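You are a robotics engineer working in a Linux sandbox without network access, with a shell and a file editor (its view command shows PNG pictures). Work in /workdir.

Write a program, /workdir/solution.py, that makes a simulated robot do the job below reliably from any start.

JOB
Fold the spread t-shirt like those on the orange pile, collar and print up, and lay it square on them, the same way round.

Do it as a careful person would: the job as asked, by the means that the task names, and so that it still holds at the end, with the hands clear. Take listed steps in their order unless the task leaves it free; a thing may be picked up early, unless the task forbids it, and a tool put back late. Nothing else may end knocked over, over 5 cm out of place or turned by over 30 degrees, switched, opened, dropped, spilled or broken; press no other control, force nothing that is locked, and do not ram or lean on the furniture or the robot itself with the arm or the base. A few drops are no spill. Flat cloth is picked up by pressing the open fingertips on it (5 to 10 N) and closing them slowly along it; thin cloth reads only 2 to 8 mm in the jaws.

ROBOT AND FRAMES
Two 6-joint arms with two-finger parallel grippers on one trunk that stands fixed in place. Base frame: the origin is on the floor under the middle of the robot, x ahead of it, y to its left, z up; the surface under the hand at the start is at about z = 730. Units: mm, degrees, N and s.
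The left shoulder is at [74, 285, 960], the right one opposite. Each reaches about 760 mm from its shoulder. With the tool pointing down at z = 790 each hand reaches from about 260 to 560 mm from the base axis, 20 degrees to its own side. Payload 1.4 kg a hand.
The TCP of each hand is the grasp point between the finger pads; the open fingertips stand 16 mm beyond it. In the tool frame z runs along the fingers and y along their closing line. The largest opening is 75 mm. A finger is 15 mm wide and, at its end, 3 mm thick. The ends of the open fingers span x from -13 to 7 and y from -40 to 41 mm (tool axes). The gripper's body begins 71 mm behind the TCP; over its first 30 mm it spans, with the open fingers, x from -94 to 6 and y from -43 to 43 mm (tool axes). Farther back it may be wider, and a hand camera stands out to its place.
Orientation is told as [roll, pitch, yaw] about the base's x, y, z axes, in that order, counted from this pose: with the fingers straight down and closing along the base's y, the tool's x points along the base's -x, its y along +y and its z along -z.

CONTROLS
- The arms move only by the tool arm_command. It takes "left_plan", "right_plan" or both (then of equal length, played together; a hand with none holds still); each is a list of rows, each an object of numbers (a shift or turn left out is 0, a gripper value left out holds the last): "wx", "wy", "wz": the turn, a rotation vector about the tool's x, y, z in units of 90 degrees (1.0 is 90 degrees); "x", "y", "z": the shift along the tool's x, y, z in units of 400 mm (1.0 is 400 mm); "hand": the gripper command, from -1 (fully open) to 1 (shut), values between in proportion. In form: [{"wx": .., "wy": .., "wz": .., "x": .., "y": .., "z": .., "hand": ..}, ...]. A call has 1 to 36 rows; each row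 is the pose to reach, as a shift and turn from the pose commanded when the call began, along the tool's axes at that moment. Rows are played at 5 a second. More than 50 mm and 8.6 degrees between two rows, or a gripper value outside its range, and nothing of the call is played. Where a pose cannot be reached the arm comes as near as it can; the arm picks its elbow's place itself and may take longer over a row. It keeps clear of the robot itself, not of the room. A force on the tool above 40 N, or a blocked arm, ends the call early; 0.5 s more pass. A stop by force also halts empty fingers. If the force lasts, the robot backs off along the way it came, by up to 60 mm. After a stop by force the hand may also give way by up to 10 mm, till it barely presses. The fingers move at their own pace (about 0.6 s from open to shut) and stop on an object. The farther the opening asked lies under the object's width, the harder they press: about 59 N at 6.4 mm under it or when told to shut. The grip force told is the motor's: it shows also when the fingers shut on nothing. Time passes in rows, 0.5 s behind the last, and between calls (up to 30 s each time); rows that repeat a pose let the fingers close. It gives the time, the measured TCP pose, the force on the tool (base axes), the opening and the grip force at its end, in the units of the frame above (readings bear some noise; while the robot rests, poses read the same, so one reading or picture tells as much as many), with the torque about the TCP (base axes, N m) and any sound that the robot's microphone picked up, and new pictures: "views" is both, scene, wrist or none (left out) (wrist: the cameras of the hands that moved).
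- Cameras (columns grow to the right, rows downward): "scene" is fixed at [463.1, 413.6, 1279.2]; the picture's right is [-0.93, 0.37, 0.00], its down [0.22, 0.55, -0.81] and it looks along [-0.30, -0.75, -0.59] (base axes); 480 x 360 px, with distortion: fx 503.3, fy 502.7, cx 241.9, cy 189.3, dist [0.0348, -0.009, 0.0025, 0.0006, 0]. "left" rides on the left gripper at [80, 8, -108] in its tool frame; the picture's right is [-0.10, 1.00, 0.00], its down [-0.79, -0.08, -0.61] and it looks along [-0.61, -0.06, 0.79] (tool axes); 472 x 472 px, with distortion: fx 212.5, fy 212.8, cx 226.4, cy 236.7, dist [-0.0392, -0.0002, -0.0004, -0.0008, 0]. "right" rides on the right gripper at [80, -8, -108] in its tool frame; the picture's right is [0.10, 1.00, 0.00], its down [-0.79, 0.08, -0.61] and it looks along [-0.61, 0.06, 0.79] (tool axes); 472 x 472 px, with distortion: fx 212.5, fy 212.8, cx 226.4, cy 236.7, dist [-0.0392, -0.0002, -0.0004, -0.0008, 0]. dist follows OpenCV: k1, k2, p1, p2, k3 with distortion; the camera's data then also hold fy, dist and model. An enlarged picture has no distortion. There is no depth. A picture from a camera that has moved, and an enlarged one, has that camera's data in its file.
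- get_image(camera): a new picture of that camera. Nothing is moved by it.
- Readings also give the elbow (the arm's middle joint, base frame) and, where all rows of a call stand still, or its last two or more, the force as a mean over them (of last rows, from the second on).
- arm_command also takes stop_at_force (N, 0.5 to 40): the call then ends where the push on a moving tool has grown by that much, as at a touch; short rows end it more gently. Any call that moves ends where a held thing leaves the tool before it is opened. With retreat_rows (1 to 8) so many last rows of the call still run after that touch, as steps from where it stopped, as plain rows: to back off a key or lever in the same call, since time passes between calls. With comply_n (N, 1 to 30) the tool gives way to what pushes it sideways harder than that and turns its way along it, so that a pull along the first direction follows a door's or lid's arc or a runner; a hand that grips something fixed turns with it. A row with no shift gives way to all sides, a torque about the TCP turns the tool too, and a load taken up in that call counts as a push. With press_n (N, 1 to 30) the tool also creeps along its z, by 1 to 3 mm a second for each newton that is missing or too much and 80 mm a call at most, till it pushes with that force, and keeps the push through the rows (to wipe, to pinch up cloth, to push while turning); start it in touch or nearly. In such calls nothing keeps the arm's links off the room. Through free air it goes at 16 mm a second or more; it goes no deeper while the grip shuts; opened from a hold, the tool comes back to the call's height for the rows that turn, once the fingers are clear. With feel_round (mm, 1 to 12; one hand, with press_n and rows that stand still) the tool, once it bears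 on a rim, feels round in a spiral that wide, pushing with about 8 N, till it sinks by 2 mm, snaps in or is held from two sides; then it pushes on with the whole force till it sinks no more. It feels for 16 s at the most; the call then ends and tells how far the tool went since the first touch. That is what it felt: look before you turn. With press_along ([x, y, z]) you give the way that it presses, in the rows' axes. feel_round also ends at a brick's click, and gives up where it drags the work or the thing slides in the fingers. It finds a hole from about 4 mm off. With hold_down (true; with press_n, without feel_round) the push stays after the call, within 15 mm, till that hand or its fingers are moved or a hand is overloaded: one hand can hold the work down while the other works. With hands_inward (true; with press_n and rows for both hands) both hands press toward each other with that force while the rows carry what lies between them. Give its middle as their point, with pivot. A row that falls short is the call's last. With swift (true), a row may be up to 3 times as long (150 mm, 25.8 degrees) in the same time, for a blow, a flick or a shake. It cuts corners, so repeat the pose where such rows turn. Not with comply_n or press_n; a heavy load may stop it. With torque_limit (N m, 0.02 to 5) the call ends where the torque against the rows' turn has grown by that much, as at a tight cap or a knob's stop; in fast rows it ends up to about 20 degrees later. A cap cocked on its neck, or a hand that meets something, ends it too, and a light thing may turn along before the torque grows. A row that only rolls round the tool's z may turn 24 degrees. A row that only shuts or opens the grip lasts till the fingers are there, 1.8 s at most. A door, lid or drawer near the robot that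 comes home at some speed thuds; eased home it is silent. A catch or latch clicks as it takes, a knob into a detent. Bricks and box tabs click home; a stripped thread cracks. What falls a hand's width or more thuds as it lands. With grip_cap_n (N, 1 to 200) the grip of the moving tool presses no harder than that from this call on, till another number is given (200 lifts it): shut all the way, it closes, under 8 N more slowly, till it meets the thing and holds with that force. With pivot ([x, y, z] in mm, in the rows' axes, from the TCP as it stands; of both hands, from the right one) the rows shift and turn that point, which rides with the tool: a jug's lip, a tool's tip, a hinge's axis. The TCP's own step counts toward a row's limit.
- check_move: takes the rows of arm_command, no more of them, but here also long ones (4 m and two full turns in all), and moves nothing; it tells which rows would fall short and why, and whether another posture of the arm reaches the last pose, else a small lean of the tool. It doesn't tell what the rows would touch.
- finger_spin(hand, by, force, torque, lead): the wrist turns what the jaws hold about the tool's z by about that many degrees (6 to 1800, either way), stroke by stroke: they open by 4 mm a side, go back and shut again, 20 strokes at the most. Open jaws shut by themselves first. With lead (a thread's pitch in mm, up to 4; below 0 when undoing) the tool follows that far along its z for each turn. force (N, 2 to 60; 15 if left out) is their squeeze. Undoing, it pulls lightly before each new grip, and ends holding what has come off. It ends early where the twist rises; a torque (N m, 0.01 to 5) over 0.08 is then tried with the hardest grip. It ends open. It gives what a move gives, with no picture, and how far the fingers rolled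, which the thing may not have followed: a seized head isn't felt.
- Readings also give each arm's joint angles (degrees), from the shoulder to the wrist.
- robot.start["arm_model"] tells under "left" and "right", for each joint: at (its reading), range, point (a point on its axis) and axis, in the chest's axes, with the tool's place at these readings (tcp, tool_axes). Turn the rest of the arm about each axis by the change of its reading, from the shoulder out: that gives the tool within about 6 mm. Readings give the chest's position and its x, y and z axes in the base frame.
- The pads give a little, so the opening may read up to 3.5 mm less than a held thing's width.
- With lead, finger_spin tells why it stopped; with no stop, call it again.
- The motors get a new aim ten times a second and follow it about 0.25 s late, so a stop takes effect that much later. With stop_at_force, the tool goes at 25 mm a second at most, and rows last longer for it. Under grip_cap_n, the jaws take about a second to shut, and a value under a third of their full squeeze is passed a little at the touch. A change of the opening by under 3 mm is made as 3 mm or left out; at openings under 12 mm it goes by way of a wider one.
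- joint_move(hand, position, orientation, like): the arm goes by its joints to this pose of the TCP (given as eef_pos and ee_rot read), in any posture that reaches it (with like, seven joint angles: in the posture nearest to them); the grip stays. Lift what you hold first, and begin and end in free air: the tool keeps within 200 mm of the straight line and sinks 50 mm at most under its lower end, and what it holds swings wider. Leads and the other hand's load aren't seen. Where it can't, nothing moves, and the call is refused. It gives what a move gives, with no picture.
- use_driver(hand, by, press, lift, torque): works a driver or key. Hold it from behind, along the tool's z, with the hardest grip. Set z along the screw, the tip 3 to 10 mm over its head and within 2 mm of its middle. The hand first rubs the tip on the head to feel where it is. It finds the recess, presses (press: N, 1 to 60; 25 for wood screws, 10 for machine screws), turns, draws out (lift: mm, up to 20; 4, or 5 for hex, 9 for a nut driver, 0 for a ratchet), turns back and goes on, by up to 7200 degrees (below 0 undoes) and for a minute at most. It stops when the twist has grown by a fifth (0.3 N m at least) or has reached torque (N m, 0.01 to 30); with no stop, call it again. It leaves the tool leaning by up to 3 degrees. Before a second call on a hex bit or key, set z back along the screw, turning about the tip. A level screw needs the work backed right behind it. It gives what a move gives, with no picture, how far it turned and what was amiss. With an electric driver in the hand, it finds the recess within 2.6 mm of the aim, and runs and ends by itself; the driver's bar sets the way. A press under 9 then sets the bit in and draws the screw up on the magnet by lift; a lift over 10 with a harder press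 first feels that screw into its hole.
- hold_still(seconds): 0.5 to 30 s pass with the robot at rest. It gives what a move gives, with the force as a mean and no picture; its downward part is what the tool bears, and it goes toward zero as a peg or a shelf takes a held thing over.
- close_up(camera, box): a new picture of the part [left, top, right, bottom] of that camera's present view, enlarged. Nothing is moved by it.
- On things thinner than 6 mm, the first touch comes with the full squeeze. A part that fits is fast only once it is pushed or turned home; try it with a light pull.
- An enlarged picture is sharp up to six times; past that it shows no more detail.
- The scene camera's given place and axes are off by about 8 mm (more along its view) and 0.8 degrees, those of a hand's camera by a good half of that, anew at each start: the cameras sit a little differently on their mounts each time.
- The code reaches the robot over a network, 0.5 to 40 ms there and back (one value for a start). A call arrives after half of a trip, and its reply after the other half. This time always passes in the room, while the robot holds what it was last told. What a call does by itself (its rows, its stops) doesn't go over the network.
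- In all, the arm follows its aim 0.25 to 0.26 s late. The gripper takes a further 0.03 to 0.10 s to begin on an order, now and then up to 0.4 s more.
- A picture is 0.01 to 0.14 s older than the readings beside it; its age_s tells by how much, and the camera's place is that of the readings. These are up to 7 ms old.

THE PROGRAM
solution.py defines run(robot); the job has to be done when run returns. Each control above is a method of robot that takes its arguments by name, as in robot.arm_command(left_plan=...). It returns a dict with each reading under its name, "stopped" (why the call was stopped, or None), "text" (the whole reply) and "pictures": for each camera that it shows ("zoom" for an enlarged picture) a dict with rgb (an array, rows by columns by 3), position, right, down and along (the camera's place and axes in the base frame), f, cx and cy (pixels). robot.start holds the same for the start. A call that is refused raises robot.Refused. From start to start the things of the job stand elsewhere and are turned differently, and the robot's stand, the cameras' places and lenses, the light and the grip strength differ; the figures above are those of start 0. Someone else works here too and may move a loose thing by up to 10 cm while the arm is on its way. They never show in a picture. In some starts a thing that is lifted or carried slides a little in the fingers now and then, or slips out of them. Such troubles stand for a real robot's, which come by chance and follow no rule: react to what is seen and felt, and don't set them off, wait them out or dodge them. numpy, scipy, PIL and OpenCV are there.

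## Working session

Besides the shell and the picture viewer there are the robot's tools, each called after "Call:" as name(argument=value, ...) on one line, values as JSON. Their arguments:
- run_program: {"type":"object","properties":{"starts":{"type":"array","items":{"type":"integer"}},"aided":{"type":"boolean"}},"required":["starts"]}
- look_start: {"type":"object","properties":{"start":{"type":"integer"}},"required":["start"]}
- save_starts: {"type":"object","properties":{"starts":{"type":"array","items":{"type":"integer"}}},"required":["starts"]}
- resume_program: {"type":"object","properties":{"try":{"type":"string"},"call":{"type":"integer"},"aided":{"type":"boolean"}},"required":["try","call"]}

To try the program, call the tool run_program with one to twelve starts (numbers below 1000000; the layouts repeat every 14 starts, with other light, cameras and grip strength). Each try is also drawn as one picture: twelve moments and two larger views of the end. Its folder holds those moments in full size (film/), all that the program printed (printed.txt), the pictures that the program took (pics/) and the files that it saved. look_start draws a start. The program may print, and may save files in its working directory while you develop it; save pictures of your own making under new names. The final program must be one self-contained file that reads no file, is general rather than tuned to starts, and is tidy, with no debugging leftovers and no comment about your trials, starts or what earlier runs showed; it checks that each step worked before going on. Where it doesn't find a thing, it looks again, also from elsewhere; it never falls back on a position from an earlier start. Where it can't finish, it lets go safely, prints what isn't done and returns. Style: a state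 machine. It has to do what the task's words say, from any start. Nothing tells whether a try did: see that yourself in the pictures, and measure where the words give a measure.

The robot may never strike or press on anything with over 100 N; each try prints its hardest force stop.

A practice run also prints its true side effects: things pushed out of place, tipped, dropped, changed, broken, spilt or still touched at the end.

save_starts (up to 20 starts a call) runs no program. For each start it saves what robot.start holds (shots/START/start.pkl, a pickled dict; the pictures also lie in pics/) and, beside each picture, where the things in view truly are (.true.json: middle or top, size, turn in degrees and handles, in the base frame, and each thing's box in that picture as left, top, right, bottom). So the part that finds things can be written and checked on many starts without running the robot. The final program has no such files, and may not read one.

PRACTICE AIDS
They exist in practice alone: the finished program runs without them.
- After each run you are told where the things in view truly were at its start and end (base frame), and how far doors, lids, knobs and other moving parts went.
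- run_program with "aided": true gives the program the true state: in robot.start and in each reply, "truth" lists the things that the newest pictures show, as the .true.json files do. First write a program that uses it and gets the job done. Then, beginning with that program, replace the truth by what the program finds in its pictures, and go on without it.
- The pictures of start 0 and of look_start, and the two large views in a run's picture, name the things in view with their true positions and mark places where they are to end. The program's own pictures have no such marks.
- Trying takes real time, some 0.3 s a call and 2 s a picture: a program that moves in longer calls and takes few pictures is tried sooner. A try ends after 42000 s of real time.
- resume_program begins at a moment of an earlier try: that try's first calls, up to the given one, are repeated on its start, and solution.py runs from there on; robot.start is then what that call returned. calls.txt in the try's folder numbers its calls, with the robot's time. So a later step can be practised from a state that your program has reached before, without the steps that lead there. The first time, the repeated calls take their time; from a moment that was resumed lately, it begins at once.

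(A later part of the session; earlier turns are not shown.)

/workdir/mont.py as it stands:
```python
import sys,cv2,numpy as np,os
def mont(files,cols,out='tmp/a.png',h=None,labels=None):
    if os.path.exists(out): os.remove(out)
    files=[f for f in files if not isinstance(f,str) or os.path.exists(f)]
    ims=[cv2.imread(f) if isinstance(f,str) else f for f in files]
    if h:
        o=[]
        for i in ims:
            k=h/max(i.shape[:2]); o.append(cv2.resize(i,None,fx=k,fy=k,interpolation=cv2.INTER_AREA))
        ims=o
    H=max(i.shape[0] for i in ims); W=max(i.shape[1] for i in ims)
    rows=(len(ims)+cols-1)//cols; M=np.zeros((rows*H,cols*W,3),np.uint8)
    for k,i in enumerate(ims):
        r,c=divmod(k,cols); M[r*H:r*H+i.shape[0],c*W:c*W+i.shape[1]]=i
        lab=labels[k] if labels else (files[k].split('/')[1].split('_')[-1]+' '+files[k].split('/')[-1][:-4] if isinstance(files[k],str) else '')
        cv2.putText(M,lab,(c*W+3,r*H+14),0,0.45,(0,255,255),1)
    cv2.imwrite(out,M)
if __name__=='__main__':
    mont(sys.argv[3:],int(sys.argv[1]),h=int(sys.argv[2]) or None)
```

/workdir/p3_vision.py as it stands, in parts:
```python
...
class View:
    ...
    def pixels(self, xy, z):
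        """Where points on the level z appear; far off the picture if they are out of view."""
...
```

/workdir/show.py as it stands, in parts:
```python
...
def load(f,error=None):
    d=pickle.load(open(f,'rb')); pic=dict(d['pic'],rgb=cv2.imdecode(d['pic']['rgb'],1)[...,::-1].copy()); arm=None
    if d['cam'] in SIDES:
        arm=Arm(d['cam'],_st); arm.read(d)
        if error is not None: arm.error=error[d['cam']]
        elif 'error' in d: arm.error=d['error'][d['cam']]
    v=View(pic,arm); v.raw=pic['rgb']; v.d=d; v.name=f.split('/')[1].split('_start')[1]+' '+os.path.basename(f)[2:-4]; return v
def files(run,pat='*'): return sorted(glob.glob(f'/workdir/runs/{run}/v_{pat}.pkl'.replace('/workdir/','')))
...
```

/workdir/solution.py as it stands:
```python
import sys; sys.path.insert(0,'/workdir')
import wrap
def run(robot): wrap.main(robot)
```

Call:
run_program(starts=[156,116,152,157,153,148,149,114,139,140,144,158], aided=true)

```text
start 156: the program ran to its end; ended at 216 s after 190 calls; force stops 0; side effects: none; picture: runs/053_start156/film.png
truly, at the start (base frame, mm): orange t-shirt middle [397.0, 90.0, 732.0], its own corners (two of the hem, then the upper outer ends) [[622.0, -29.0, 732.0], [578.0, 269.0, 732.0], [264.0, 303.0, 733.0], [331.0, -152.0, 733.0]], the middle of its top edge [219.0, 64.0, 732.0], 100% lying open; folded orange t-shirt middle [312.0, -321.0, 781.0], turned -90.0 degrees; folded orange t-shirt middle [318.0, -323.0, 760.0], turned -89.0 degrees; folded orange t-shirt middle [312.0, -318.0, 740.0], turned -91.0 degrees
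truly, at the end (base frame, mm): orange t-shirt middle [308.0, -320.0, 802.0], its own corners (two of the hem, then the upper outer ends) [[400.0, -283.0, 801.0], [410.0, -362.0, 799.0], [320.0, -278.0, 815.0], [280.0, -288.0, 800.0]], the middle of its top edge [396.0, -330.0, 797.0], 29% lying open; folded orange t-shirt middle [312.0, -321.0, 781.0], turned -90.0 degrees; folded orange t-shirt middle [318.0, -323.0, 760.0], turned -89.0 degrees; folded orange t-shirt middle [312.0, -318.0, 740.0], turned -91.0 degrees
Done: the shirt lies on the pile, its size off by 9 mm and its edges by up to 10 mm
end None t=216 real=2910

start 116: the program ran to its end; ended at 212 s after 192 calls; force stops 0; side effects: none; picture: runs/053_start116/film.png
truly, at the start (base frame, mm): orange t-shirt middle [416.0, -57.0, 732.0], its own corners (two of the hem, then the upper outer ends) [[636.0, -185.0, 732.0], [604.0, 115.0, 733.0], [291.0, 162.0, 733.0], [340.0, -296.0, 733.0]], the middle of its top edge [237.0, -76.0, 732.0], 100% lying open; folded orange t-shirt middle [312.0, -471.0, 781.0], turned -90.0 degrees; folded orange t-shirt middle [318.0, -473.0, 760.0], turned -89.0 degrees; folded orange t-shirt middle [312.0, -468.0, 740.0], turned -91.0 degrees
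truly, at the end (base frame, mm): orange t-shirt middle [488.0, 18.0, 742.0], its own corners (two of the hem, then the upper outer ends) [[448.0, 113.0, 744.0], [517.0, 114.0, 738.0], [450.0, 45.0, 747.0], [473.0, 25.0, 735.0]], the middle of its top edge [492.0, 97.0, 738.0], 27% lying open; folded orange t-shirt middle [312.0, -471.0, 781.0], turned -90.0 degrees; folded orange t-shirt middle [318.0, -473.0, 760.0], turned -89.0 degrees; folded orange t-shirt middle [312.0, -468.0, 740.0], turned -91.0 degrees
halve: right hand out of reach, approached as far as the arm can
carry: the shirt lies out of reach
carry: the shirt lies out of reach
carry: the shirt lies out of reach
carry: the shirt lies out of reach
Not done: the folded shirt is not on the pile
end None t=212 real=1868

start 152: the program ran to its end; ended at 217 s after 186 calls; force stops 0; side effects: none; picture: runs/053_start152/film.png
truly, at the start (base frame, mm): orange t-shirt middle [428.0, 1.0, 732.0], its own corners (two of the hem, then the upper outer ends) [[590.0, -195.0, 732.0], [664.0, 97.0, 732.0], [387.0, 249.0, 733.0], [274.0, -197.0, 733.0]], the middle of its top edge [254.0, 45.0, 732.0], 100% lying open; folded orange t-shirt middle [312.0, -421.0, 781.0], turned -90.0 degrees; folded orange t-shirt middle [318.0, -423.0, 760.0], turned -89.0 degrees; folded orange t-shirt middle [312.0, -418.0, 740.0], turned -91.0 degrees
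truly, at the end (base frame, mm): orange t-shirt middle [305.0, -424.0, 801.0], its own corners (two of the hem, then the upper outer ends) [[413.0, -398.0, 800.0], [412.0, -464.0, 799.0], [327.0, -388.0, 810.0], [300.0, -430.0, 796.0]], the middle of its top edge [384.0, -421.0, 797.0], 29% lying open; folded orange t-shirt middle [312.0, -422.0, 781.0], turned -90.0 degrees
Done: the shirt lies on the pile, its size off by 15 mm and its edges by up to 9 mm
end None t=217 real=2996

start 157: the program ran to its end; ended at 216 s after 190 calls; force stops 0; side effects: none; picture: runs/053_start157/film.png
truly, at the start (base frame, mm): orange t-shirt middle [526.0, 87.0, 732.0], its own corners (two of the hem, then the upper outer ends) [[709.0, -90.0, 732.0], [750.0, 209.0, 732.0], [458.0, 329.0, 733.0], [395.0, -127.0, 733.0]], the middle of its top edge [348.0, 112.0, 732.0], 100% lying open; folded orange t-shirt middle [412.0, -321.0, 781.0], turned -90.0 degrees; folded orange t-shirt middle [418.0, -323.0, 760.0], turned -89.0 degrees; folded orange t-shirt middle [412.0, -318.0, 740.0], turned -91.0 degrees
truly, at the end (base frame, mm): orange t-shirt middle [400.0, -318.0, 802.0], its own corners (two of the hem, then the upper outer ends) [[507.0, -262.0, 799.0], [496.0, -347.0, 798.0], [443.0, -293.0, 796.0], [372.0, -309.0, 796.0]], the middle of its top edge [485.0, -329.0, 797.0], 30% lying open; folded orange t-shirt middle [412.0, -321.0, 781.0], turned -90.0 degrees; folded orange t-shirt middle [418.0, -323.0, 760.0], turned -89.0 degrees; folded orange t-shirt middle [412.0, -318.0, 740.0], turned -91.0 degrees
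Done: the shirt lies on the pile, its size off by 13 mm and its edges by up to 12 mm
end None t=216 real=2931

start 153: the program ran to its end; ended at 227 s after 183 calls; force stops 0; side effects: none; picture: runs/053_start153/film.png
truly, at the start (base frame, mm): orange t-shirt middle [374.0, -90.0, 732.0], its own corners (two of the hem, then the upper outer ends) [[575.0, -247.0, 732.0], [584.0, 54.0, 732.0], [280.0, 143.0, 733.0], [266.0, -317.0, 733.0]], the middle of its top edge [194.0, -85.0, 732.0], 100% lying open; folded orange t-shirt middle [312.0, -471.0, 781.0], turned -90.0 degrees; folded orange t-shirt middle [318.0, -473.0, 760.0], turned -89.0 degrees; folded orange t-shirt middle [312.0, -468.0, 740.0], turned -91.0 degrees
truly, at the end (base frame, mm): orange t-shirt middle [307.0, -471.0, 802.0], its own corners (two of the hem, then the upper outer ends) [[410.0, -461.0, 801.0], [406.0, -506.0, 799.0], [340.0, -444.0, 805.0], [309.0, -467.0, 796.0]], the middle of its top edge [373.0, -492.0, 797.0], 30% lying open; folded orange t-shirt middle [312.0, -471.0, 781.0], turned -90.0 degrees; folded orange t-shirt middle [318.0, -473.0, 760.0], turned -89.0 degrees; folded orange t-shirt middle [312.0, -468.0, 740.0], turned -91.0 degrees
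Done: the shirt lies on the pile, its size off by 16 mm and its edges by up to 17 mm
end None t=227 real=3348

start 148: the program ran to its end; ended at 233 s after 204 calls; force stops 0; side effects: none; picture: runs/053_start148/film.png
truly, at the start (base frame, mm): orange t-shirt middle [467.0, -4.0, 732.0], its own corners (two of the hem, then the upper outer ends) [[635.0, -195.0, 732.0], [700.0, 99.0, 732.0], [418.0, 242.0, 733.0], [319.0, -207.0, 733.0]], the middle of its top edge [291.0, 35.0, 732.0], 100% lying open; folded orange t-shirt middle [362.0, -421.0, 781.0], turned -90.0 degrees; folded orange t-shirt middle [368.0, -423.0, 760.0], turned -89.0 degrees; folded orange t-shirt middle [362.0, -418.0, 740.0], turned -91.0 degrees
truly, at the end (base frame, mm): orange t-shirt middle [356.0, -420.0, 802.0], its own corners (two of the hem, then the upper outer ends) [[452.0, -389.0, 807.0], [447.0, -456.0, 798.0], [397.0, -393.0, 798.0], [345.0, -400.0, 796.0]], the middle of its top edge [430.0, -443.0, 806.0], 29% lying open; folded orange t-shirt middle [362.0, -421.0, 781.0], turned -90.0 degrees; folded orange t-shirt middle [368.0, -423.0, 760.0], turned -89.0 degrees; folded orange t-shirt middle [362.0, -418.0, 740.0], turned -91.0 degrees
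Done: the shirt lies on the pile, its size off by 18 mm and its edges by up to 17 mm
end None t=233 real=3303

start 149: the program ran to its end; ended at 207 s after 182 calls; force stops 0; side effects: none; picture: runs/053_start149/film.png
truly, at the start (base frame, mm): orange t-shirt middle [432.0, -45.0, 732.0], its own corners (two of the hem, then the upper outer ends) [[616.0, -221.0, 732.0], [655.0, 78.0, 733.0], [362.0, 197.0, 733.0], [302.0, -260.0, 733.0]], the middle of its top edge [254.0, -21.0, 732.0], 100% lying open; folded orange t-shirt middle [312.0, -471.0, 781.0], turned -90.0 degrees; folded orange t-shirt middle [318.0, -473.0, 760.0], turned -89.0 degrees; folded orange t-shirt middle [312.0, -468.0, 740.0], turned -91.0 degrees
truly, at the end (base frame, mm): orange t-shirt middle [292.0, -467.0, 802.0], its own corners (two of the hem, then the upper outer ends) [[387.0, -445.0, 801.0], [383.0, -503.0, 797.0], [344.0, -441.0, 801.0], [254.0, -441.0, 798.0]], the middle of its top edge [378.0, -468.0, 797.0], 29% lying open; folded orange t-shirt middle [306.0, -474.0, 781.0], turned -91.0 degrees; folded orange t-shirt middle [313.0, -477.0, 760.0], turned -90.0 degrees; folded orange t-shirt middle [306.0, -471.0, 740.0], turned -93.0 degrees
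Done: the shirt lies on the pile, its size off by 16 mm and its edges by up to 17 mm
end None t=207 real=2777

start 114: the program ran to its end; ended at 216 s after 185 calls; force stops 0; side effects: none; picture: runs/053_start114/film.png
truly, at the start (base frame, mm): orange t-shirt middle [397.0, 90.0, 732.0], its own corners (two of the hem, then the upper outer ends) [[622.0, -29.0, 732.0], [578.0, 269.0, 732.0], [264.0, 303.0, 733.0], [331.0, -152.0, 733.0]], the middle of its top edge [219.0, 64.0, 732.0], 100% lying open; folded orange t-shirt middle [312.0, -321.0, 781.0], turned -90.0 degrees; folded orange t-shirt middle [319.0, -323.0, 760.0], turned -89.0 degrees; folded orange t-shirt middle [313.0, -318.0, 740.0], turned -91.0 degrees
truly, at the end (base frame, mm): orange t-shirt middle [315.0, -333.0, 802.0], its own corners (two of the hem, then the upper outer ends) [[433.0, -297.0, 805.0], [421.0, -379.0, 793.0], [343.0, -297.0, 807.0], [304.0, -324.0, 796.0]], the middle of its top edge [388.0, -350.0, 802.0], 29% lying open; folded orange t-shirt middle [312.0, -321.0, 781.0], turned -90.0 degrees; folded orange t-shirt middle [313.0, -318.0, 740.0], turned -91.0 degrees
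Done: the shirt lies on the pile, its size off by 9 mm and its edges by up to 18 mm
end None t=216 real=3088

start 139: the program ran to its end; ended at 210 s after 180 calls; force stops 0; side effects: none; picture: runs/053_start139/film.png
truly, at the start (base frame, mm): orange t-shirt middle [374.0, -90.0, 732.0], its own corners (two of the hem, then the upper outer ends) [[575.0, -247.0, 732.0], [584.0, 54.0, 732.0], [280.0, 143.0, 733.0], [266.0, -317.0, 733.0]], the middle of its top edge [194.0, -85.0, 732.0], 100% lying open; folded orange t-shirt middle [312.0, -471.0, 781.0], turned -90.0 degrees; folded orange t-shirt middle [318.0, -473.0, 760.0], turned -89.0 degrees; folded orange t-shirt middle [312.0, -468.0, 740.0], turned -91.0 degrees
truly, at the end (base frame, mm): orange t-shirt middle [299.0, -470.0, 802.0], its own corners (two of the hem, then the upper outer ends) [[398.0, -440.0, 801.0], [390.0, -509.0, 798.0], [339.0, -446.0, 799.0], [281.0, -446.0, 798.0]], the middle of its top edge [383.0, -481.0, 802.0], 29% lying open; folded orange t-shirt middle [312.0, -471.0, 781.0], turned -90.0 degrees; folded orange t-shirt middle [318.0, -473.0, 760.0], turned -89.0 degrees; folded orange t-shirt middle [312.0, -468.0, 740.0], turned -91.0 degrees
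Done: the shirt lies on the pile, its size off by 20 mm and its edges by up to 16 mm
end None t=210 real=2868

start 140: the program ran to its end; ended at 223 s after 198 calls; force stops 0; side effects: none; picture: runs/053_start140/film.png
truly, at the start (base frame, mm): orange t-shirt middle [420.0, -46.0, 732.0], its own corners (two of the hem, then the upper outer ends) [[610.0, -215.0, 732.0], [639.0, 84.0, 733.0], [342.0, 193.0, 733.0], [297.0, -265.0, 733.0]], the middle of its top edge [241.0, -28.0, 732.0], 100% lying open; folded orange t-shirt middle [312.0, -521.0, 781.0], turned -90.0 degrees; folded orange t-shirt middle [318.0, -523.0, 760.0], turned -89.0 degrees; folded orange t-shirt middle [312.0, -518.0, 740.0], turned -91.0 degrees
truly, at the end (base frame, mm): orange t-shirt middle [474.0, 42.0, 745.0], its own corners (two of the hem, then the upper outer ends) [[442.0, 137.0, 746.0], [497.0, 137.0, 738.0], [425.0, 62.0, 755.0], [472.0, 4.0, 735.0]], the middle of its top edge [488.0, 94.0, 761.0], 26% lying open; folded orange t-shirt middle [312.0, -521.0, 781.0], turned -90.0 degrees; folded orange t-shirt middle [318.0, -523.0, 760.0], turned -89.0 degrees; folded orange t-shirt middle [312.0, -518.0, 740.0], turned -91.0 degrees
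halve: right hand out of reach, approached as far as the arm can
carry: the shirt lies out of reach
carry: the shirt lies out of reach
carry: the shirt lies out of reach
carry: the shirt lies out of reach
Not done: the folded shirt is not on the pile
end None t=223 real=2189

start 144: the program ran to its end; ended at 212 s after 191 calls; force stops 0; side effects: none; picture: runs/053_start144/film.png
truly, at the start (base frame, mm): orange t-shirt middle [416.0, -57.0, 732.0], its own corners (two of the hem, then the upper outer ends) [[636.0, -185.0, 732.0], [604.0, 115.0, 733.0], [291.0, 162.0, 733.0], [340.0, -296.0, 733.0]], the middle of its top edge [237.0, -76.0, 732.0], 100% lying open; folded orange t-shirt middle [312.0, -471.0, 781.0], turned -90.0 degrees; folded orange t-shirt middle [318.0, -473.0, 760.0], turned -89.0 degrees; folded orange t-shirt middle [312.0, -468.0, 740.0], turned -91.0 degrees
truly, at the end (base frame, mm): orange t-shirt middle [489.0, 28.0, 743.0], its own corners (two of the hem, then the upper outer ends) [[443.0, 119.0, 746.0], [510.0, 124.0, 739.0], [444.0, 57.0, 745.0], [474.0, -13.0, 735.0]], the middle of its top edge [491.0, 84.0, 764.0], 27% lying open; folded orange t-shirt middle [312.0, -471.0, 781.0], turned -90.0 degrees; folded orange t-shirt middle [318.0, -473.0, 760.0], turned -89.0 degrees; folded orange t-shirt middle [312.0, -468.0, 740.0], turned -91.0 degrees
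halve: right hand out of reach, approached as far as the arm can
carry: the shirt lies out of reach
carry: the shirt lies out of reach
carry: the shirt lies out of reach
carry: the shirt lies out of reach
Not done: the folded shirt is not on the pile
end None t=212 real=1831

start 158: the program ran to its end; ended at 268 s after 234 calls; force stops 0; side effects: none; picture: runs/053_start158/film.png
truly, at the start (base frame, mm): orange t-shirt middle [416.0, -57.0, 732.0], its own corners (two of the hem, then the upper outer ends) [[636.0, -185.0, 732.0], [604.0, 115.0, 733.0], [291.0, 162.0, 733.0], [340.0, -296.0, 733.0]], the middle of its top edge [237.0, -76.0, 732.0], 100% lying open; folded orange t-shirt middle [312.0, -471.0, 781.0], turned -90.0 degrees; folded orange t-shirt middle [318.0, -473.0, 760.0], turned -89.0 degrees; folded orange t-shirt middle [312.0, -468.0, 740.0], turned -91.0 degrees
truly, at the end (base frame, mm): orange t-shirt middle [303.0, -472.0, 803.0], its own corners (two of the hem, then the upper outer ends) [[407.0, -457.0, 802.0], [391.0, -513.0, 798.0], [345.0, -442.0, 804.0], [266.0, -441.0, 799.0]], the middle of its top edge [387.0, -482.0, 796.0], 27% lying open; folded orange t-shirt middle [312.0, -472.0, 781.0], turned -90.0 degrees; folded orange t-shirt middle [318.0, -473.0, 760.0], turned -89.0 degrees; folded orange t-shirt middle [312.0, -468.0, 740.0], turned -91.0 degrees
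halve: right hand out of reach, approached as far as the arm can
carry: the shirt lies out of reach
carry: the shirt lies out of reach
Done: the shirt lies on the pile, its size off by 6 mm and its edges by up to 11 mm
end None t=268 real=3404
```

```bash
cd /workdir && cp tmp/sol_048.py solution.py; for s in 116 158; do echo == $s; awk '/== halve/,0' runs/053_start$s/log.txt | cut -c1-230 | grep -v "^      T" | head -75 | tail -52; done
```

```text
== 116
  > overhang right 22
  #102 t106.8 r1493 r tip[554,-82,729] err[5,-8,-7] told[-27,1,-33] F[5,-1,10] op 2.6/56 
  #103 t107.6 r1505 r tip[554,-82,729] err[5,-8,-7] told[-26,1,-33] F[5,-1,10] op 2.6/56 
  > grips [38.5 54.8] [-2.  4.] [ 33.2 -59.9] [-15.2   0.4]
  #105 t112.6 r1575 l tip[444,-41,839] err[5,2,-3] told[-4,-2,10] F[4,-3,-1] op 2.4/56 | r tip[575,-33,852] err[-1,3,5] told[5,1,-6] F[1,0,1] op 2.6/56 
  > hem [472.1  92.9  95.8] [-22.5  -7.1   3.4] [1.] 99
  #107 t114.8 r1603 l tip[414,55,751] err[0,1,-1] told[-3,6,-9] F[2,-1,1] op 2.4/56 | r tip[542,72,750] err[-7,-1,-3] told[8,4,-6] F[-7,-4,2] op 2.6/56 
  #110 t115.8 r1620 l tip[415,56,751] err[1,1,-2] told[-4,5,-8] F[0,0,2] op 36.4/0 
  #111 t117.6 r1645 l tip[421,57,866] err[7,-4,3] told[-6,1,8] F[0,0,-1] op 36.4/0 
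  #112 t119.7 r1675 l tip[422,207,927] err[1,0,1] told[0,5,-5] F[-5,1,-1] op 36.4/0 
  #113 t121.5 r1700 l tip[314,431,975] err[0,1,1] told[-5,-3,3] F[1,2,0] op 36.4/0 
  #116 t123.9 r1745 r tip[548,83,752] err[-1,9,-1] told[-1,-12,-7] F[-6,-5,1] op 2.4/56 
  #119 t125.3 r1774 r tip[548,78,755] err[-1,5,1] told[-2,-7,-10] F[2,2,0] op 36.4/0 
  > TROUBLE right hand out of reach, approached as far as the arm can
== recover after call 119
  #120 t126.3 r1791 l tip[310,431,975] err[-2,0,0] told[-3,-2,3] F[4,2,1] op 36.4/0 | r tip[551,77,795] err[2,-1,-6] told[-1,4,20] F[3,5,1] op 36.4/0 
  #121 t127.8 r1797 l tip[309,480,973] err[-2,-1,-2] told[2,1,0] F[-4,-3,-2] op 36.4/0 | r tip[552,21,889] err[1,-7,-11] told[-4,2,13] F[4,5,0] op 36.4/0 
  joint_move left None
  joint_move right None
  #124 t132.5 r1800 l tip[315,430,973] err[1,0,-1] told[0,-3,3] F[3,2,1] op 75.0/0 | r tip[317,-433,969] err[2,-3,-5] told[-2,3,2] F[-4,0,-2] op 75.0/0 
  #125 t134.8 r1802 l tip[413,188,994] err[-1,-1,-2] told[1,1,-2] F[-4,1,-3] op 75.0/0 | r tip[407,-139,991] err[-1,-1,-4] told[0,2,-1] F[-4,-2,-3] op 75.0/0 
  > forms ('shift', 0.0) ('side', 0.37) ('halve', 0.4) ('carry', 0.92)
== carry after call 128
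  #129 t137.9 r1806 r tip[306,-473,992] err[-3,1,-4] told[1,-5,2] F[-3,2,-2] op 75.0/0 
  #131 t140.4 r1808 r tip[319,-517,924] err[-1,0,-3] told[5,-5,-2] F[-2,4,-2] op 75.0/0 
  > pile [ 394.  -486.5 -180.4  191.6  163.3  786.3] 1.0
  #133 t144.0 r1810 r tip[483,-2,888] err[-2,2,-2] told[1,-2,-6] F[-6,-4,-1] op 75.0/0 
  #135 t146.2 r1812 r tip[438,18,886] err[-3,-1,-6] told[-1,-2,9] F[5,4,1] op 75.0/0 
  > located [ 586.7   22.3 -177.9  191.2  175.1  748.7] 1.0 1.0
  > TROUBLE the shirt lies out of reach
== recover after call 136
  #137 t147.2 r1814 l tip[412,189,995] err[0,0,0] told[0,0,-3] F[-1,0,0] op 75.0/0 | r tip[436,15,878] err[-2,-3,-8] told[3,4,12] F[6,4,1] op 75.0/0 
  #138 t148.3 r1814 l tip[413,240,993] err[1,1,-2] told[-1,-1,5] F[5,-1,2] op 75.0/0 | r tip[436,-36,895] err[0,-1,-5] told[2,0,8] F[4,3,2] op 75.0/0 
  joint_move left None
  joint_move right None
  #141 t152.4 r1817 l tip[316,429,972] err[2,-1,-2] told[-1,1,4] F[3,1,2] op 75.0/0 | r tip[318,-429,973] err[3,1,-2] told[-3,-2,0] F[-3,1,-1] op 75.0/0 
  #142 t154.7 r1818 l tip[413,188,996] err[-1,-1,0] told[1,1,-3] F[-5,2,-2] op 75.0/0 | r tip[407,-138,993] err[-1,0,-2] told[0,0,-3] F[-3,-2,-3] op 75.0/0 
  > forms ('shift', 0.0) ('side', 0.37) ('halve', 0.39) ('carry', 0.92)
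== carry after call 145
  #146 t157.8 r1822 r tip[306,-477,992] err[-2,0,-4] told[0,-4,1] F[-3,2,-2] op 75.0/0 
  #148 t160.3 r1824 r tip[321,-520,924] err[1,-3,-3] told[3,-2,-3] F[-1,2,1] op 75.0/0 
  > pile [ 394.  -486.8 -180.4  191.9  163.3  786.3] 1.0
  #150 t163.9 r1827 r tip[484,-1,886] err[-2,2,-4] told[0,-2,-3] F[-7,-4,-2] op 75.0/0 
  #152 t166.1 r1829 r tip[438,16,887] err[-4,-3,-5] told[0,-1,9] F[5,4,1] op 75.0/0 
  > located [ 586.3   22.6 -177.9  191.   174.9  748.9] 1.0 1.0
  > TROUBLE the shirt lies out of reach
== recover after call 153
  #154 t167.3 r1830 l tip[412,189,997] err[0,-1,0] told[0,0,-3] F[2,-1,1] op 75.0/0 | r tip[438,14,879] err[0,-1,-7] told[2,3,12] F[6,4,1] op 75.0/0 
  #155 t168.5 r1831 l tip[413,239,996] err[1,0,-1] told[0,0,4] F[5,0,1] op 75.0/0 | r tip[438,-36,896] err[0,-1,-4] told[2,1,8] F[4,3,1] op 75.0/0 
  joint_move left None
  joint_move right None
  #158 t172.5 r1833 l tip[316,429,974] err[2,-1,0] told[-2,1,2] F[3,2,2] op 75.0/0 | r tip[317,-429,971] err[3,1,-4] told[-3,-1,3] F[-3,1,-2] op 75.0/0 
== 158
  #109 t115.1 r1674 r tip[519,-66,728] err[2,-9,-7] told[-21,0,-30] F[2,0,9] op 2.8/56 
  #110 t115.8 r1686 r tip[519,-65,728] err[2,-9,-7] told[-21,0,-30] F[3,-1,8] op 2.8/56 
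  > grips [35.9 44.4] [-1.   5.3] [ 40.6 -61.9] [-16.1   3.9]
  #112 t121.0 r1762 l tip[423,-32,844] err[6,4,-3] told[-5,-4,9] F[5,-2,0] op 2.7/56 | r tip[536,-41,840] err[-8,2,-3] told[12,1,-3] F[-7,-2,0] op 2.7/56 
  > hem [485.9  99.1  87.2] [-1.5 -0.9 -0.1] [1.] 97
  #114 t123.2 r1810 l tip[423,75,755] err[3,1,2] told[-6,5,-12] F[1,0,1] op 2.7/56 | r tip[538,64,750] err[-10,0,-2] told[9,1,-9] F[-4,-2,2] op 2.7/56 
  #117 t124.2 r1835 l tip[425,75,755] err[4,0,1] told[-8,6,-12] F[0,0,2] op 35.6/0 
  #118 t125.9 r1864 l tip[427,79,865] err[6,-3,2] told[-4,-1,9] F[-1,1,-2] op 35.6/0 
  #119 t127.6 r1892 l tip[433,224,926] err[6,-5,0] told[-6,9,-3] F[-5,0,-2] op 35.6/0 
  #120 t129.4 r1926 l tip[313,431,973] err[-1,1,-1] told[-5,-4,3] F[3,2,1] op 35.6/0 
  #123 t131.6 r1964 r tip[546,75,751] err[-2,11,-1] told[-1,-13,-8] F[-5,-5,1] op 2.7/56 
  #126 t133.1 r1988 r tip[547,71,754] err[-2,7,1] told[-1,-9,-9] F[1,2,-1] op 35.7/0 
  > TROUBLE right hand out of reach, approached as far as the arm can
== recover after call 126
  #127 t134.0 r2002 l tip[309,429,973] err[-2,0,0] told[-3,-2,2] F[4,1,2] op 35.6/0 | r tip[549,69,797] err[2,-2,-4] told[-1,5,18] F[4,4,-1] op 35.7/0 
  #128 t135.7 r2013 l tip[308,478,971] err[-1,-1,-2] told[1,2,0] F[-2,-2,-2] op 35.6/0 | r tip[549,9,886] err[0,-10,-14] told[-3,5,16] F[3,4,0] op 35.7/0 
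  joint_move left None
  joint_move right None
  #131 t140.3 r2016 l tip[313,428,974] err[-2,-2,0] told[-1,-1,2] F[4,2,1] op 74.6/0 | r tip[312,-430,969] err[-2,0,-5] told[2,1,2] F[-3,2,-2] op 74.8/0 
  #132 t142.7 r2018 l tip[413,187,995] err[-1,-2,-1] told[1,2,-2] F[-4,2,-3] op 74.6/0 | r tip[407,-136,992] err[-1,2,-3] told[1,-2,-2] F[-5,-3,-2] op 74.8/0 
  > forms ('shift', 0.0) ('side', 0.0) ('halve', 0.38) ('carry', 0.95)
== carry after call 135
  #136 t145.7 r2021 r tip[305,-469,994] err[-2,0,-2] told[0,-3,-1] F[-3,2,-3] op 74.8/0 
  #138 t148.1 r2023 r tip[319,-512,923] err[0,-1,-3] told[5,-4,-2] F[-3,4,-2] op 74.8/0 
  > pile [ 392.1 -480.9 -180.5  191.6  163.5  786.2] 1.0
  #140 t151.7 r2026 r tip[488,-1,889] err[-2,4,0] told[1,-4,-7] F[-6,-4,-2] op 74.8/0 
  #142 t153.7 r2028 r tip[443,20,876] err[-5,-3,-16] told[1,-1,12] F[6,4,2] op 74.8/0 
  > located [ 595.2   11.7 -187.6  186.5  171.8  749.6] 0.99 1.0
  > TROUBLE the shirt lies out of reach
== recover after call 143
  #144 t154.6 r2029 l tip[412,187,993] err[0,-1,-2] told[0,1,-1] F[2,-1,1] op 74.6/0 | r tip[440,17,868] err[-2,-3,-8] told[4,4,12] F[5,4,1] op 74.8/0 
  #145 t156.1 r2030 l tip[415,238,991] err[3,1,-2] told[-2,0,5] F[4,-2,2] op 74.6/0 | r tip[440,-32,894] err[0,0,-6] told[2,0,10] F[4,4,0] op 74.8/0 
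  joint_move left None
  joint_move right None
  #148 t160.3 r2032 l tip[315,430,974] err[0,0,0] told[0,0,1] F[3,2,2] op 74.6/0 | r tip[316,-426,972] err[1,4,-2] told[-2,-5,0] F[-3,2,-2] op 74.8/0 
  #149 t162.7 r2034 l tip[414,187,994] err[-1,-2,-2] told[1,2,-2] F[-4,2,-3] op 74.6/0 | r tip[407,-136,992] err[-1,2,-3] told[0,-1,-2] F[-5,-2,-2] op 74.8/0 
  > forms ('shift', 0.0) ('side', 0.04) ('halve', 0.38) ('carry', 0.96)
== carry after call 152
  #153 t165.6 r2037 r tip[303,-472,990] err[-3,-1,-6] told[0,-3,3] F[-2,1,-3] op 74.8/0 
  #155 t168.1 r2039 r tip[320,-512,924] err[0,-1,-3] told[5,-4,-2] F[-3,3,-2] op 74.8/0 
  > pile [ 392.6 -480.6 -180.4  191.9  163.4  786.2] 1.0
  #157 t171.8 r2042 r tip[488,-3,888] err[-2,2,-1] told[0,-2,-6] F[-6,-4,-2] op 74.8/0 
  #159 t173.8 r2044 r tip[444,22,883] err[-2,-1,-9] told[-2,-2,4] F[5,3,0] op 74.8/0 
  > located [ 594.9   12.  -187.5  186.1  171.2  749.4] 1.0 1.0
  > TROUBLE the shirt lies out of reach
== recover after call 160
  #161 t174.6 r2045 l tip[413,187,995] err[0,-1,0] told[0,0,-3] F[-1,1,0] op 74.6/0 | r tip[441,19,873] err[-3,-3,-10] told[4,4,14] F[5,5,0] op 74.8/0 
  #162 t175.7 r2046 l tip[415,237,993] err[2,-1,-2] told[-2,2,5] F[5,-2,2] op 74.6/0 | r tip[441,-32,897] err[0,-1,-3] told[1,2,7] F[5,4,1] op 74.8/0 
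  joint_move left None
  joint_move right None
  #165 t180.1 r2049 l tip[315,429,973] err[1,-1,-2] told[0,1,3] F[2,1,1] op 74.6/0 | r tip[314,-427,969] err[0,3,-5] told[0,-4,3] F[-3,1,-2] op 74.8/0 
  #166 t182.4 r2050 l tip[413,187,995] err[-1,-2,-1] told[1,2,-3] F[-5,2,-3] op 74.6/0 | r tip[406,-137,994] err[-2,1,-1] told[2,-1,-4] F[-4,-3,-2] op 74.8/0 
```

```bash
cd /workdir && for d in runs/053_start*; do echo $d $(grep -E "overhang|again" $d/log.txt | sed 's/  > //; s/overhang/oh/' | tr '\n' ';'); done; grep -h -B2 -A3 "out of reach" runs/053_start116/calls.txt | cut -c1-400 | head -20; cat t47.py; cat t48.py; cat show.py
```

```text
runs/053_start114 oh left 26;oh right 33;oh left 23;oh right 27;
runs/053_start116 oh left 23;oh right 32;oh left 26;oh right 22;
runs/053_start139 oh left 22;oh right 29;oh left 22;oh right 23;
runs/053_start140 oh left 23;oh right 32;oh left 33;oh right 11;oh again right 23;
runs/053_start144 oh left 24;oh right 33;oh left 25;oh right 22;
runs/053_start148 oh left 25;oh right 32;oh left 28;oh right 18;oh again right 27;
runs/053_start149 oh left 23;oh right 31;oh left 24;oh right 24;
runs/053_start152 oh left 26;oh right 32;oh left 25;oh right 21;
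runs/053_start153 oh left 24;oh right 31;oh left 24;oh right 23;
runs/053_start156 oh left 19;oh again left 28;oh right 33;oh left 24;oh right 25;
runs/053_start157 oh left 25;oh right 31;oh left 19;oh again left 26;oh right 23;
runs/053_start158 oh left 19;oh again left 32;oh right 31;oh left 32;oh right 24;
# neck's lateral offset in the shirt's own box, stage by stage (aided runs)
import sys,pickle,glob,numpy as np
def T(f): return [t for t in pickle.load(open(f,'rb'))['truth'] if 'neck' in t]
def own(s):
    c=np.array(s['corners'])[:,:2]; m=c.mean(0); n=np.array(s['neck'][:2])-m
    e=[c[1]-c[0],c[2]-c[1]]; e=[x/np.linalg.norm(x) for x in e]; L=[np.linalg.norm(c[1]-c[0]),np.linalg.norm(c[2]-c[1])]
    k=int(abs(n@e[1])>abs(n@e[0])); u=e[k]*np.sign(n@e[k]); v=np.array([-u[1],u[0]])
    h=np.array(s['own_corners'])[:2,:2]-m
    return '%3.0fx%3.0f a%4.0f n%4.0f,%3.0f h%4.0f,%3.0f t%3.0f'%(L[k],L[1-k],np.degrees(np.arctan2(u[1],u[0])),n@u,n@v,(h@u).mean(),(h@v).mean(),s['top_z']-(791 if s['centre'][2]>780 else 730))
for run in sys.argv[1:]:
  for d in sorted(glob.glob(f'runs/{run}_start*'),key=lambda d:int(d.split('start')[1])):
    out=[]
    for pat,k in (('halve_left',0),('carry_right',2),('smooth_right',0),('inspect_right',0)):
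        f=sorted(glob.glob(d+f'/v_*{pat}.pkl'))
        s=T(f[k]) if len(f)>k else []
        out.append(own(s[0]) if s else '-')
    print(d.split('start')[1].rjust(3),' | '.join(out))
# end state from above with the truth's box (white), +15 mm (red), pile's stated box (cyan): t48.py RUN [starts]
from show import *
run=sys.argv[1]; ims=[];lab=[]
for d in sorted(glob.glob(f'runs/{run}_start*'),key=lambda d:int(d.split('start')[1])):
    d=d[5:]
    if len(sys.argv)>2 and d.split('start')[1] not in sys.argv[2:]: continue
    es=files(d,'*inspect_right'); c=files(d,'*_right')
    if not es: continue
    T=[t for f in c for t in pickle.load(open(f,'rb')).get('truth') or [] if 'size' in t]
    p=max(T[::-1],key=lambda t:t['centre'][2]); pc=np.array(p['centre'][:2])
    v=load(es[-2]); r=.8
    im=top([v],808,pc[0]-145,pc[0]+145,pc[1]-140,pc[1]+140,r)
    def px(P): return np.c_[(pc[1]+140-P[:,1])/r,(pc[0]+145-P[:,0])/r].astype(np.int32)
    t=[t for t in v.d['truth'] if 'neck' in t][0]; C=np.array(t['corners'])[:,:2]; m=C.mean(0)
    a,b=C[1]-C[0],C[2]-C[1]; G=np.array([m+s*(a/2+15*unit(a))+q*(b/2+15*unit(b)) for s,q in((-1,-1),(1,-1),(1,1),(-1,1))])
    cv2.polylines(im,[px(C)],True,(255,255,255)); cv2.polylines(im,[px(G)],True,(0,0,255))
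    for P in [t['neck']]+t['own_corners'][:2]: cv2.circle(im,tuple(px(np.array([P[:2]]))[0].tolist()),3,(0,255,0),-1)
    ims.append(im); lab.append('%s top %d'%(d.replace('_start',' '),t['top_z']-791))
mont(ims,4,labels=lab)
import pickle,glob,sys,os,cv2,numpy as np
from core import *
from mont import mont
np.set_printoptions(precision=1,suppress=True,linewidth=200)
_st=pickle.load(open('/workdir/shots/0/start.pkl','rb'))
def load(f,error=None):
    d=pickle.load(open(f,'rb')); pic=dict(d['pic'],rgb=cv2.imdecode(d['pic']['rgb'],1)[...,::-1].copy()); arm=None
    if d['cam'] in SIDES:
        arm=Arm(d['cam'],_st); arm.read(d)
        if error is not None: arm.error=error[d['cam']]
        elif 'error' in d: arm.error=d['error'][d['cam']]
    v=View(pic,arm); v.raw=pic['rgb']; v.d=d; v.name=f.split('/')[1].split('_start')[1]+' '+os.path.basename(f)[2:-4]; return v
def files(run,pat='*'): return sorted(glob.glob(f'/workdir/runs/{run}/v_{pat}.pkl'.replace('/workdir/','')))
def draw(v,shapes=(),edges=True):
    im=v.raw[...,::-1].copy()
    if edges and len(v.edge):
        for p in v.pixels(v.ground(v.edge,733),733): cv2.circle(im,(int(round(p[0])),int(round(p[1]))),1,(0,255,0),-1)
    for poly,z in shapes:
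        pts=np.vstack([np.linspace(a,b,12) for a,b in zip(poly,np.roll(poly,-1,0))]); px=v.pixels(pts,z)
        for a,b in zip(px[:-1],px[1:]):
            if a[0]!=-9 and b[0]!=-9: cv2.line(im,tuple(np.round(a).astype(int).tolist()),tuple(np.round(b).astype(int).tolist()),(255,255,0),1)
    return im
def top(views,z,x0,x1,y0,y1,res=1.0):
    """orthophoto, +x up, +y left; each point from the view that sees it most steeply"""
    xy=np.stack(np.meshgrid(np.arange(x1,x0,-res),np.arange(y1,y0,-res),indexing='ij'),-1).astype(float)
    out=np.zeros(xy.shape[:2]+(3,),np.uint8); best=np.full(xy.shape[:2],1e9)
    for v in views:
        px=v.pixels(xy,z); im=cv2.remap(v.raw,px[...,0],px[...,1],cv2.INTER_LINEAR); seen=cv2.remap(1-v.hidden,px[...,0],px[...,1],cv2.INTER_NEAREST)>0
        d=np.linalg.norm(xy-v.camera()[0][:2],axis=2); m=seen&(d<best); out[m]=im[m][:,::-1]; best[m]=d[m]
    return out
if __name__=='__main__':
    vs=[load(f) for a in sys.argv[3:] for f in files(*a.split(':'))]
    mont([v.raw[...,::-1] for v in vs],int(sys.argv[1]),h=int(sys.argv[2]) or None,labels=[v.name for v in vs])
```

```bash
cd /workdir && sed -n 115,121p runs/053_start116/calls.txt | cut -c1-300; python t47.py 053; cat t31.py; ls runs/053_start156 | grep -E "halve|carry" | tr '\n' ' '
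```

```text
115 121.5 s get_image
116 123.9 s arm_command
117 123.9 s get_image
118 124.0 s get_image
119 125.3 s arm_command
120 126.3 s arm_command
121 127.8 s arm_command
114 373x162 a -87 n 194,  5 h-184, -9 t 25 | 168x168 a  92 n  31,-13 h  87, 11 t 53 | 183x153 a  -8 n  56, -9 h  94, 13 t 46 | 190x156 a  -8 n  60, -6 h  97, 11 t 35
116 367x133 a -88 n 189, -6 h-188,-17 t 29 | 175x170 a  91 n  72, -4 h  89,  5 t 40 | - | -
139 373x153 a -88 n 192,  4 h-184, -9 t 25 | 152x171 a  96 n  14, -8 h  81,  6 t 53 | 184x172 a  -2 n  77, -8 h  88,  3 t 40 | 184x173 a  -3 n  78, -4 h  89,  3 t 34
140 374x124 a -91 n 186, -3 h-190,-11 t 34 | 175x157 a  92 n  42,-14 h  86,  3 t 53 | - | -
144 370x155 a -88 n 194,  1 h-184, -7 t 36 | 168x170 a  96 n  47, -7 h  86,  3 t 56 | - | -
148 376x150 a -86 n 191,  3 h-184, -8 t 28 | 159x171 a  91 n  34,-18 h  80,  6 t 53 | 174x170 a  -2 n  67,-16 h  84,  5 t 46 | 173x170 a  -3 n  66,-15 h  85,  6 t 40
149 372x159 a -95 n 192,  4 h-177, -2 t 27 | 166x171 a  94 n  25, -9 h  78,  1 t 57 | 169x169 a  -0 n  78,  4 h  83,  3 t 47 | 171x169 a  -2 n  78,  8 h  85,  3 t 35
152 368x159 a -91 n 194, -2 h-181, -6 t 25 | 174x170 a  88 n  78,  8 h  88,  3 t 37 | 195x171 a  -2 n  65,  7 h  94, -1 t 37 | 195x171 a  -2 n  64,  9 h  93, -0 t 34
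153 374x152 a -90 n 193, -0 h-181, -0 t 27 | 179x173 a  89 n  57,-15 h  83, -2 t 54 | 187x158 a  -8 n  55,-10 h  87,  4 t 39 | 186x160 a  -8 n  55,-10 h  89,  4 t 31
156 377x140 a -87 n 191, 15 h-185,-10 t 37 | 171x171 a  95 n  72,-10 h  82,  2 t 42 | 179x180 a  -0 n  81,-12 h  90,  4 t 38 | 180x180 a   0 n  80, -5 h  89,  2 t 32
157 363x160 a -88 n 193, -2 h-181,-10 t 27 | 155x167 a 102 n  27,-16 h  81, 11 t 59 | 176x176 a   3 n  72,-19 h  89,  8 t 48 | 178x194 a   2 n  76,-11 h  94, 13 t 40
158 365x154 a -93 n 187,-13 h-183, -4 t 31 | 169x158 a  85 n  89,  2 h  79, -4 t 51 | 184x160 a  -6 n  71, -2 h  85, -2 t 53 | 179x164 a  -6 n  73,  1 h  86, -0 t 37
# end views of a clean run from pics/: top view before and after smoothing (t31.py RUN top|oblique|bundle)
import sys,glob,json,cv2,numpy as np
from core import *
from show import top
from mont import mont
run,kind=sys.argv[1:3]; ims=[];lab=[]
def pic(f):
    d=json.load(open(f[:-3]+'json')); d['rgb']=cv2.imread(f)[...,::-1].copy(); v=View(d); v.raw=d['rgb']; return v
for d in sorted(glob.glob(f'runs/{run}_start*'),key=lambda d:int(d.split('start')[1])):
    s=d.split('start')[1]
    if len(sys.argv)>3 and s not in sys.argv[3:]: continue
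    fs=sorted(glob.glob(d+'/pics/*_right.png'))
    if kind=='oblique':
        ims.append(cv2.resize(pic(fs[-1]).raw[:260,90:370,::-1],None,fx=1.15,fy=1.15,interpolation=cv2.INTER_CUBIC)); lab.append(s)
    elif kind=='top':
        p=pic(fs[-10]); g=find_folded(p,PILE_FORM); g=fit(folded_shape,g,[20,20,10,10,10,1],[p])[0]; c=place(g,(g[3]/2,0))
        for f in (fs[-4],fs[-2]):
            im=top([pic(f)],816,c[0]-140,c[0]+140,c[1]-135,c[1]+135,1.25)
            P=folded_shape(g)[0]; cv2.polylines(im,[np.c_[(c[1]+135-P[:,1])/1.25,(c[0]+140-P[:,0])/1.25].astype(np.int32)],True,(255,255,0)); ims.append(im); lab.append(s)
    else:
        ims.append(pic(fs[-8]).raw[:260,90:370,::-1]); lab.append(s)
mont(ims,6 if kind=='top' else 4,labels=lab)
state_06_halve.pkl state_07_carry.pkl v_041_halve_left.pkl v_042_halve_right.pkl v_043_halve_scene.pkl v_044_halve_left.pkl v_045_halve_left.pkl v_046_halve_left.pkl v_047_halve_right.pkl v_048_halve_right.pkl v_049_halve_right.pkl v_050_halve_left.pkl v_051_halve_left.pkl v_052_halve_scene.pkl v_053_halve_right.pkl v_054_halve_scene.pkl v_055_halve_right.pkl v_056_halve_scene.pkl v_057_carry_right.pkl v_058_carry_right.pkl v_059_carry_right.pkl v_060_carry_right.pkl v_061_carry_right.pkl v_062_carry_right.pkl v_063_carry_right.pkl 
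```

```bash
cd /workdir && python t48.py 053
```

```text
(no output)
```

View /workdir/tmp/a.png

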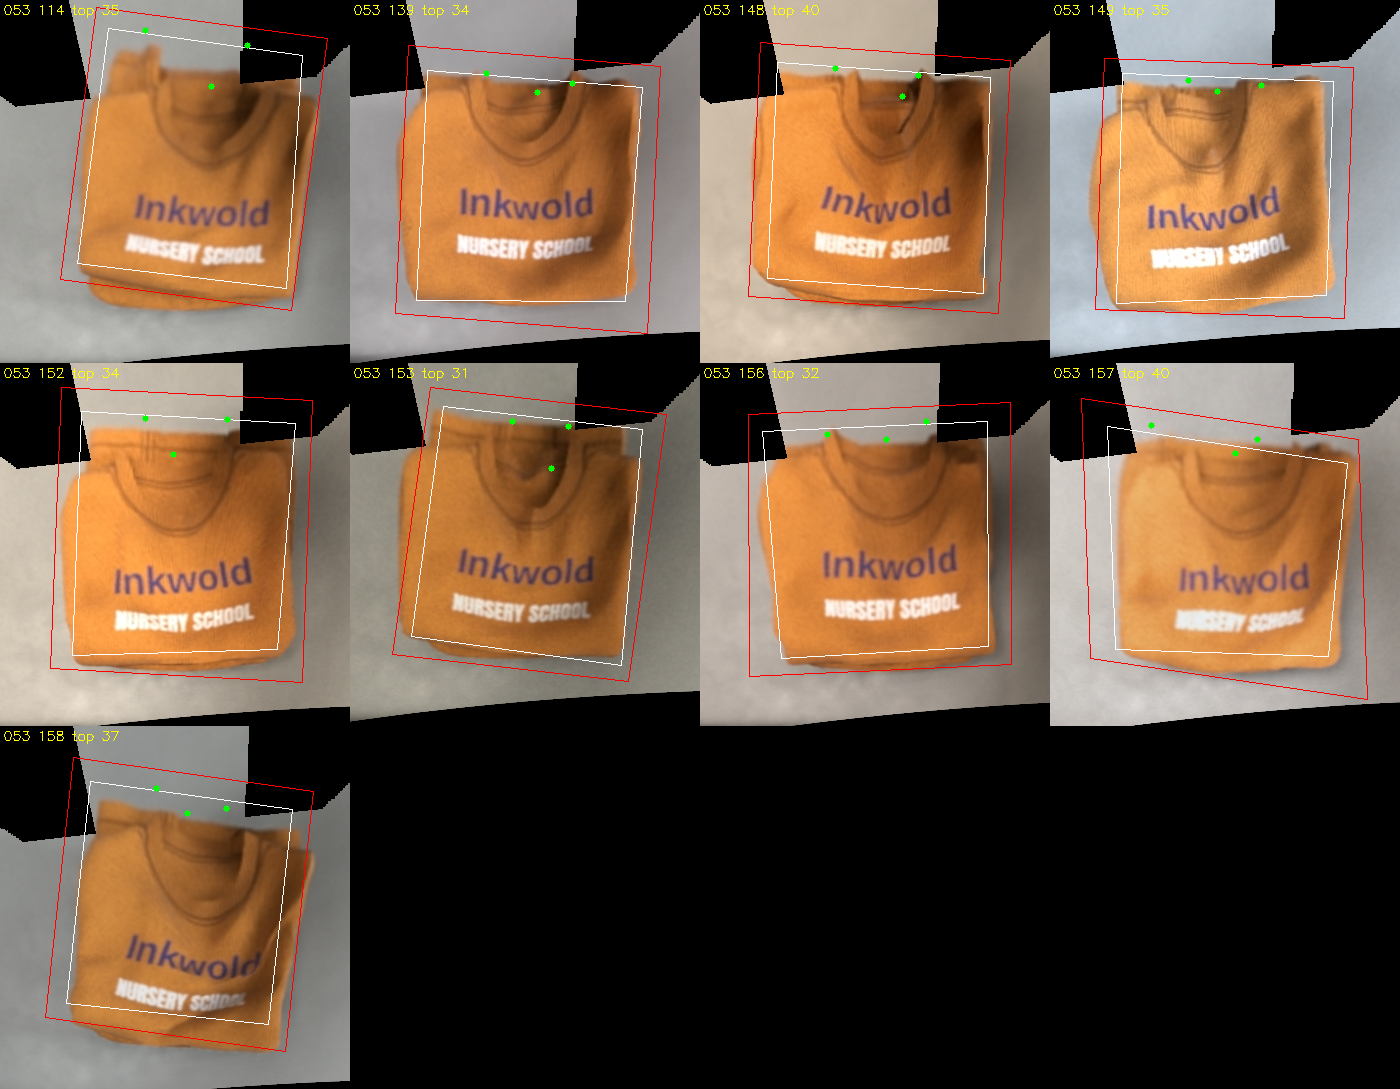

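```bash
cd /workdir && python t47.py 050; cat > t55.py <<'E'
# halving release sequence: t55.py RUN starts
from show import *
run=sys.argv[1]; ims=[];lab=[]
for s in sys.argv[2:]:
    d=f'{run}_start{s}'
    sc=files(d,'*halve_scene')[1:4]; r=files(d,'*halve_right')[-2:]; c=files(d,'*carry_right')[2:3]
    for f in sc:
        v=load(f); t=[t for t in v.d['truth'] if 'neck' in t]; m=np.array(t[0]['centre'][:2]) if t else np.array([480.,20])
        px=v.pixels(m[None],745)[0].astype(int); x0=np.clip(px[0]-110,0,260); y0=np.clip(px[1]-110,0,160)
        ims.append(cv2.resize(v.raw[y0:y0+200,x0:x0+220,::-1],None,fx=1.15,fy=1.15,interpolation=cv2.INTER_CUBIC)); lab.append(s)
    for f in r+c:
        ims.append(cv2.resize(load(f).raw[40:300,90:376,::-1],(253,230))); lab.append(s)
mont(ims,6,labels=lab)
E
python t55.py 053 139 149 157 152 156
```

```text
148 376x161 a -90 n 194,  6 h-177, -8 t 35 | 165x172 a  89 n  88,  4 h  87, 17 t 44 | 194x170 a  -1 n  69,-11 h  91,  5 t 41 | 193x170 a  -2 n  68, -9 h  91,  6 t 34
149 373x170 a -95 n 191,  4 h-183, -9 t 30 | 168x169 a  94 n  75, -5 h  83,  3 t 50 | 175x172 a   3 n  64, -7 h  88,  3 t 46 | 176x173 a   2 n  62, -4 h  89,  3 t 39
150 362x149 a -93 n 196, -9 h-175,  6 t 22 | 170x158 a  85 n  87,  2 h  81, -7 t 45 | 185x152 a  -2 n  64,  4 h  87, -1 t 41 | 182x152 a  -3 n  64,  3 h  85,  0 t 38
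151 377x160 a -93 n 191, 12 h-179, -6 t 42 | 169x171 a  88 n  85, -5 h  80,  9 t 45 | 191x164 a  -6 n  74, -7 h  86, 10 t 42 | 193x165 a  -7 n  71, -1 h  87, 10 t 35
152 368x164 a -89 n 194,  0 h-181, -3 t 28 | 166x169 a  94 n  51, -1 h  82,  0 t 56 | 173x171 a  -1 n  70, -2 h  89,  5 t 45 | 175x172 a  -1 n  68,  1 h  89,  5 t 38
153 372x151 a -90 n 192,  0 h-181, -4 t 29 | 176x173 a  90 n  86,  8 h  84,  3 t 43 | 192x163 a  -4 n  65, 12 h  88,  4 t 41 | 193x166 a  -4 n  67, 11 h  89,  5 t 33
154 377x162 a -88 n 193,  6 h-183, -9 t 29 | 176x171 a  94 n  68,-11 h  87,  8 t 48 | 192x169 a  -3 n  57, -5 h  94,  6 t 46 | 191x170 a  -4 n  57, -5 h  94,  6 t 39
155 373x162 a -88 n 192,  5 h-182, -3 t 24 | 171x180 a  97 n  76, -2 h  88,  0 t 42 | 189x170 a  -3 n  63,  1 h  91,  3 t 42 | 187x171 a  -3 n  62,  0 h  91,  4 t 36
156 377x137 a -90 n 192, 12 h-185, -9 t 25 | - | - | -
157 369x158 a -87 n 192, -3 h-181, -5 t 27 | 162x166 a 100 n  87,  7 h  83,  8 t 50 | 188x171 a  -2 n  77,  3 h  90,  4 t 45 | 186x173 a  -4 n  76,  4 h  89,  5 t 39
158 365x160 a -87 n 192, -1 h-183, -6 t 27 | 162x179 a 105 n  96,  6 h  81,  1 t 41 | 172x175 a   2 n  83,  7 h  87,  2 t 39 | 174x175 a   3 n  80, 10 h  88,  1 t 32
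159 367x170 a -88 n 195, -3 h-175, -2 t 24 | 162x179 a  93 n  83,  5 h  84, 10 t 46 | 188x168 a   0 n  64, -5 h  89,  6 t 43 | 190x169 a  -0 n  64, -8 h  90,  5 t 33
```

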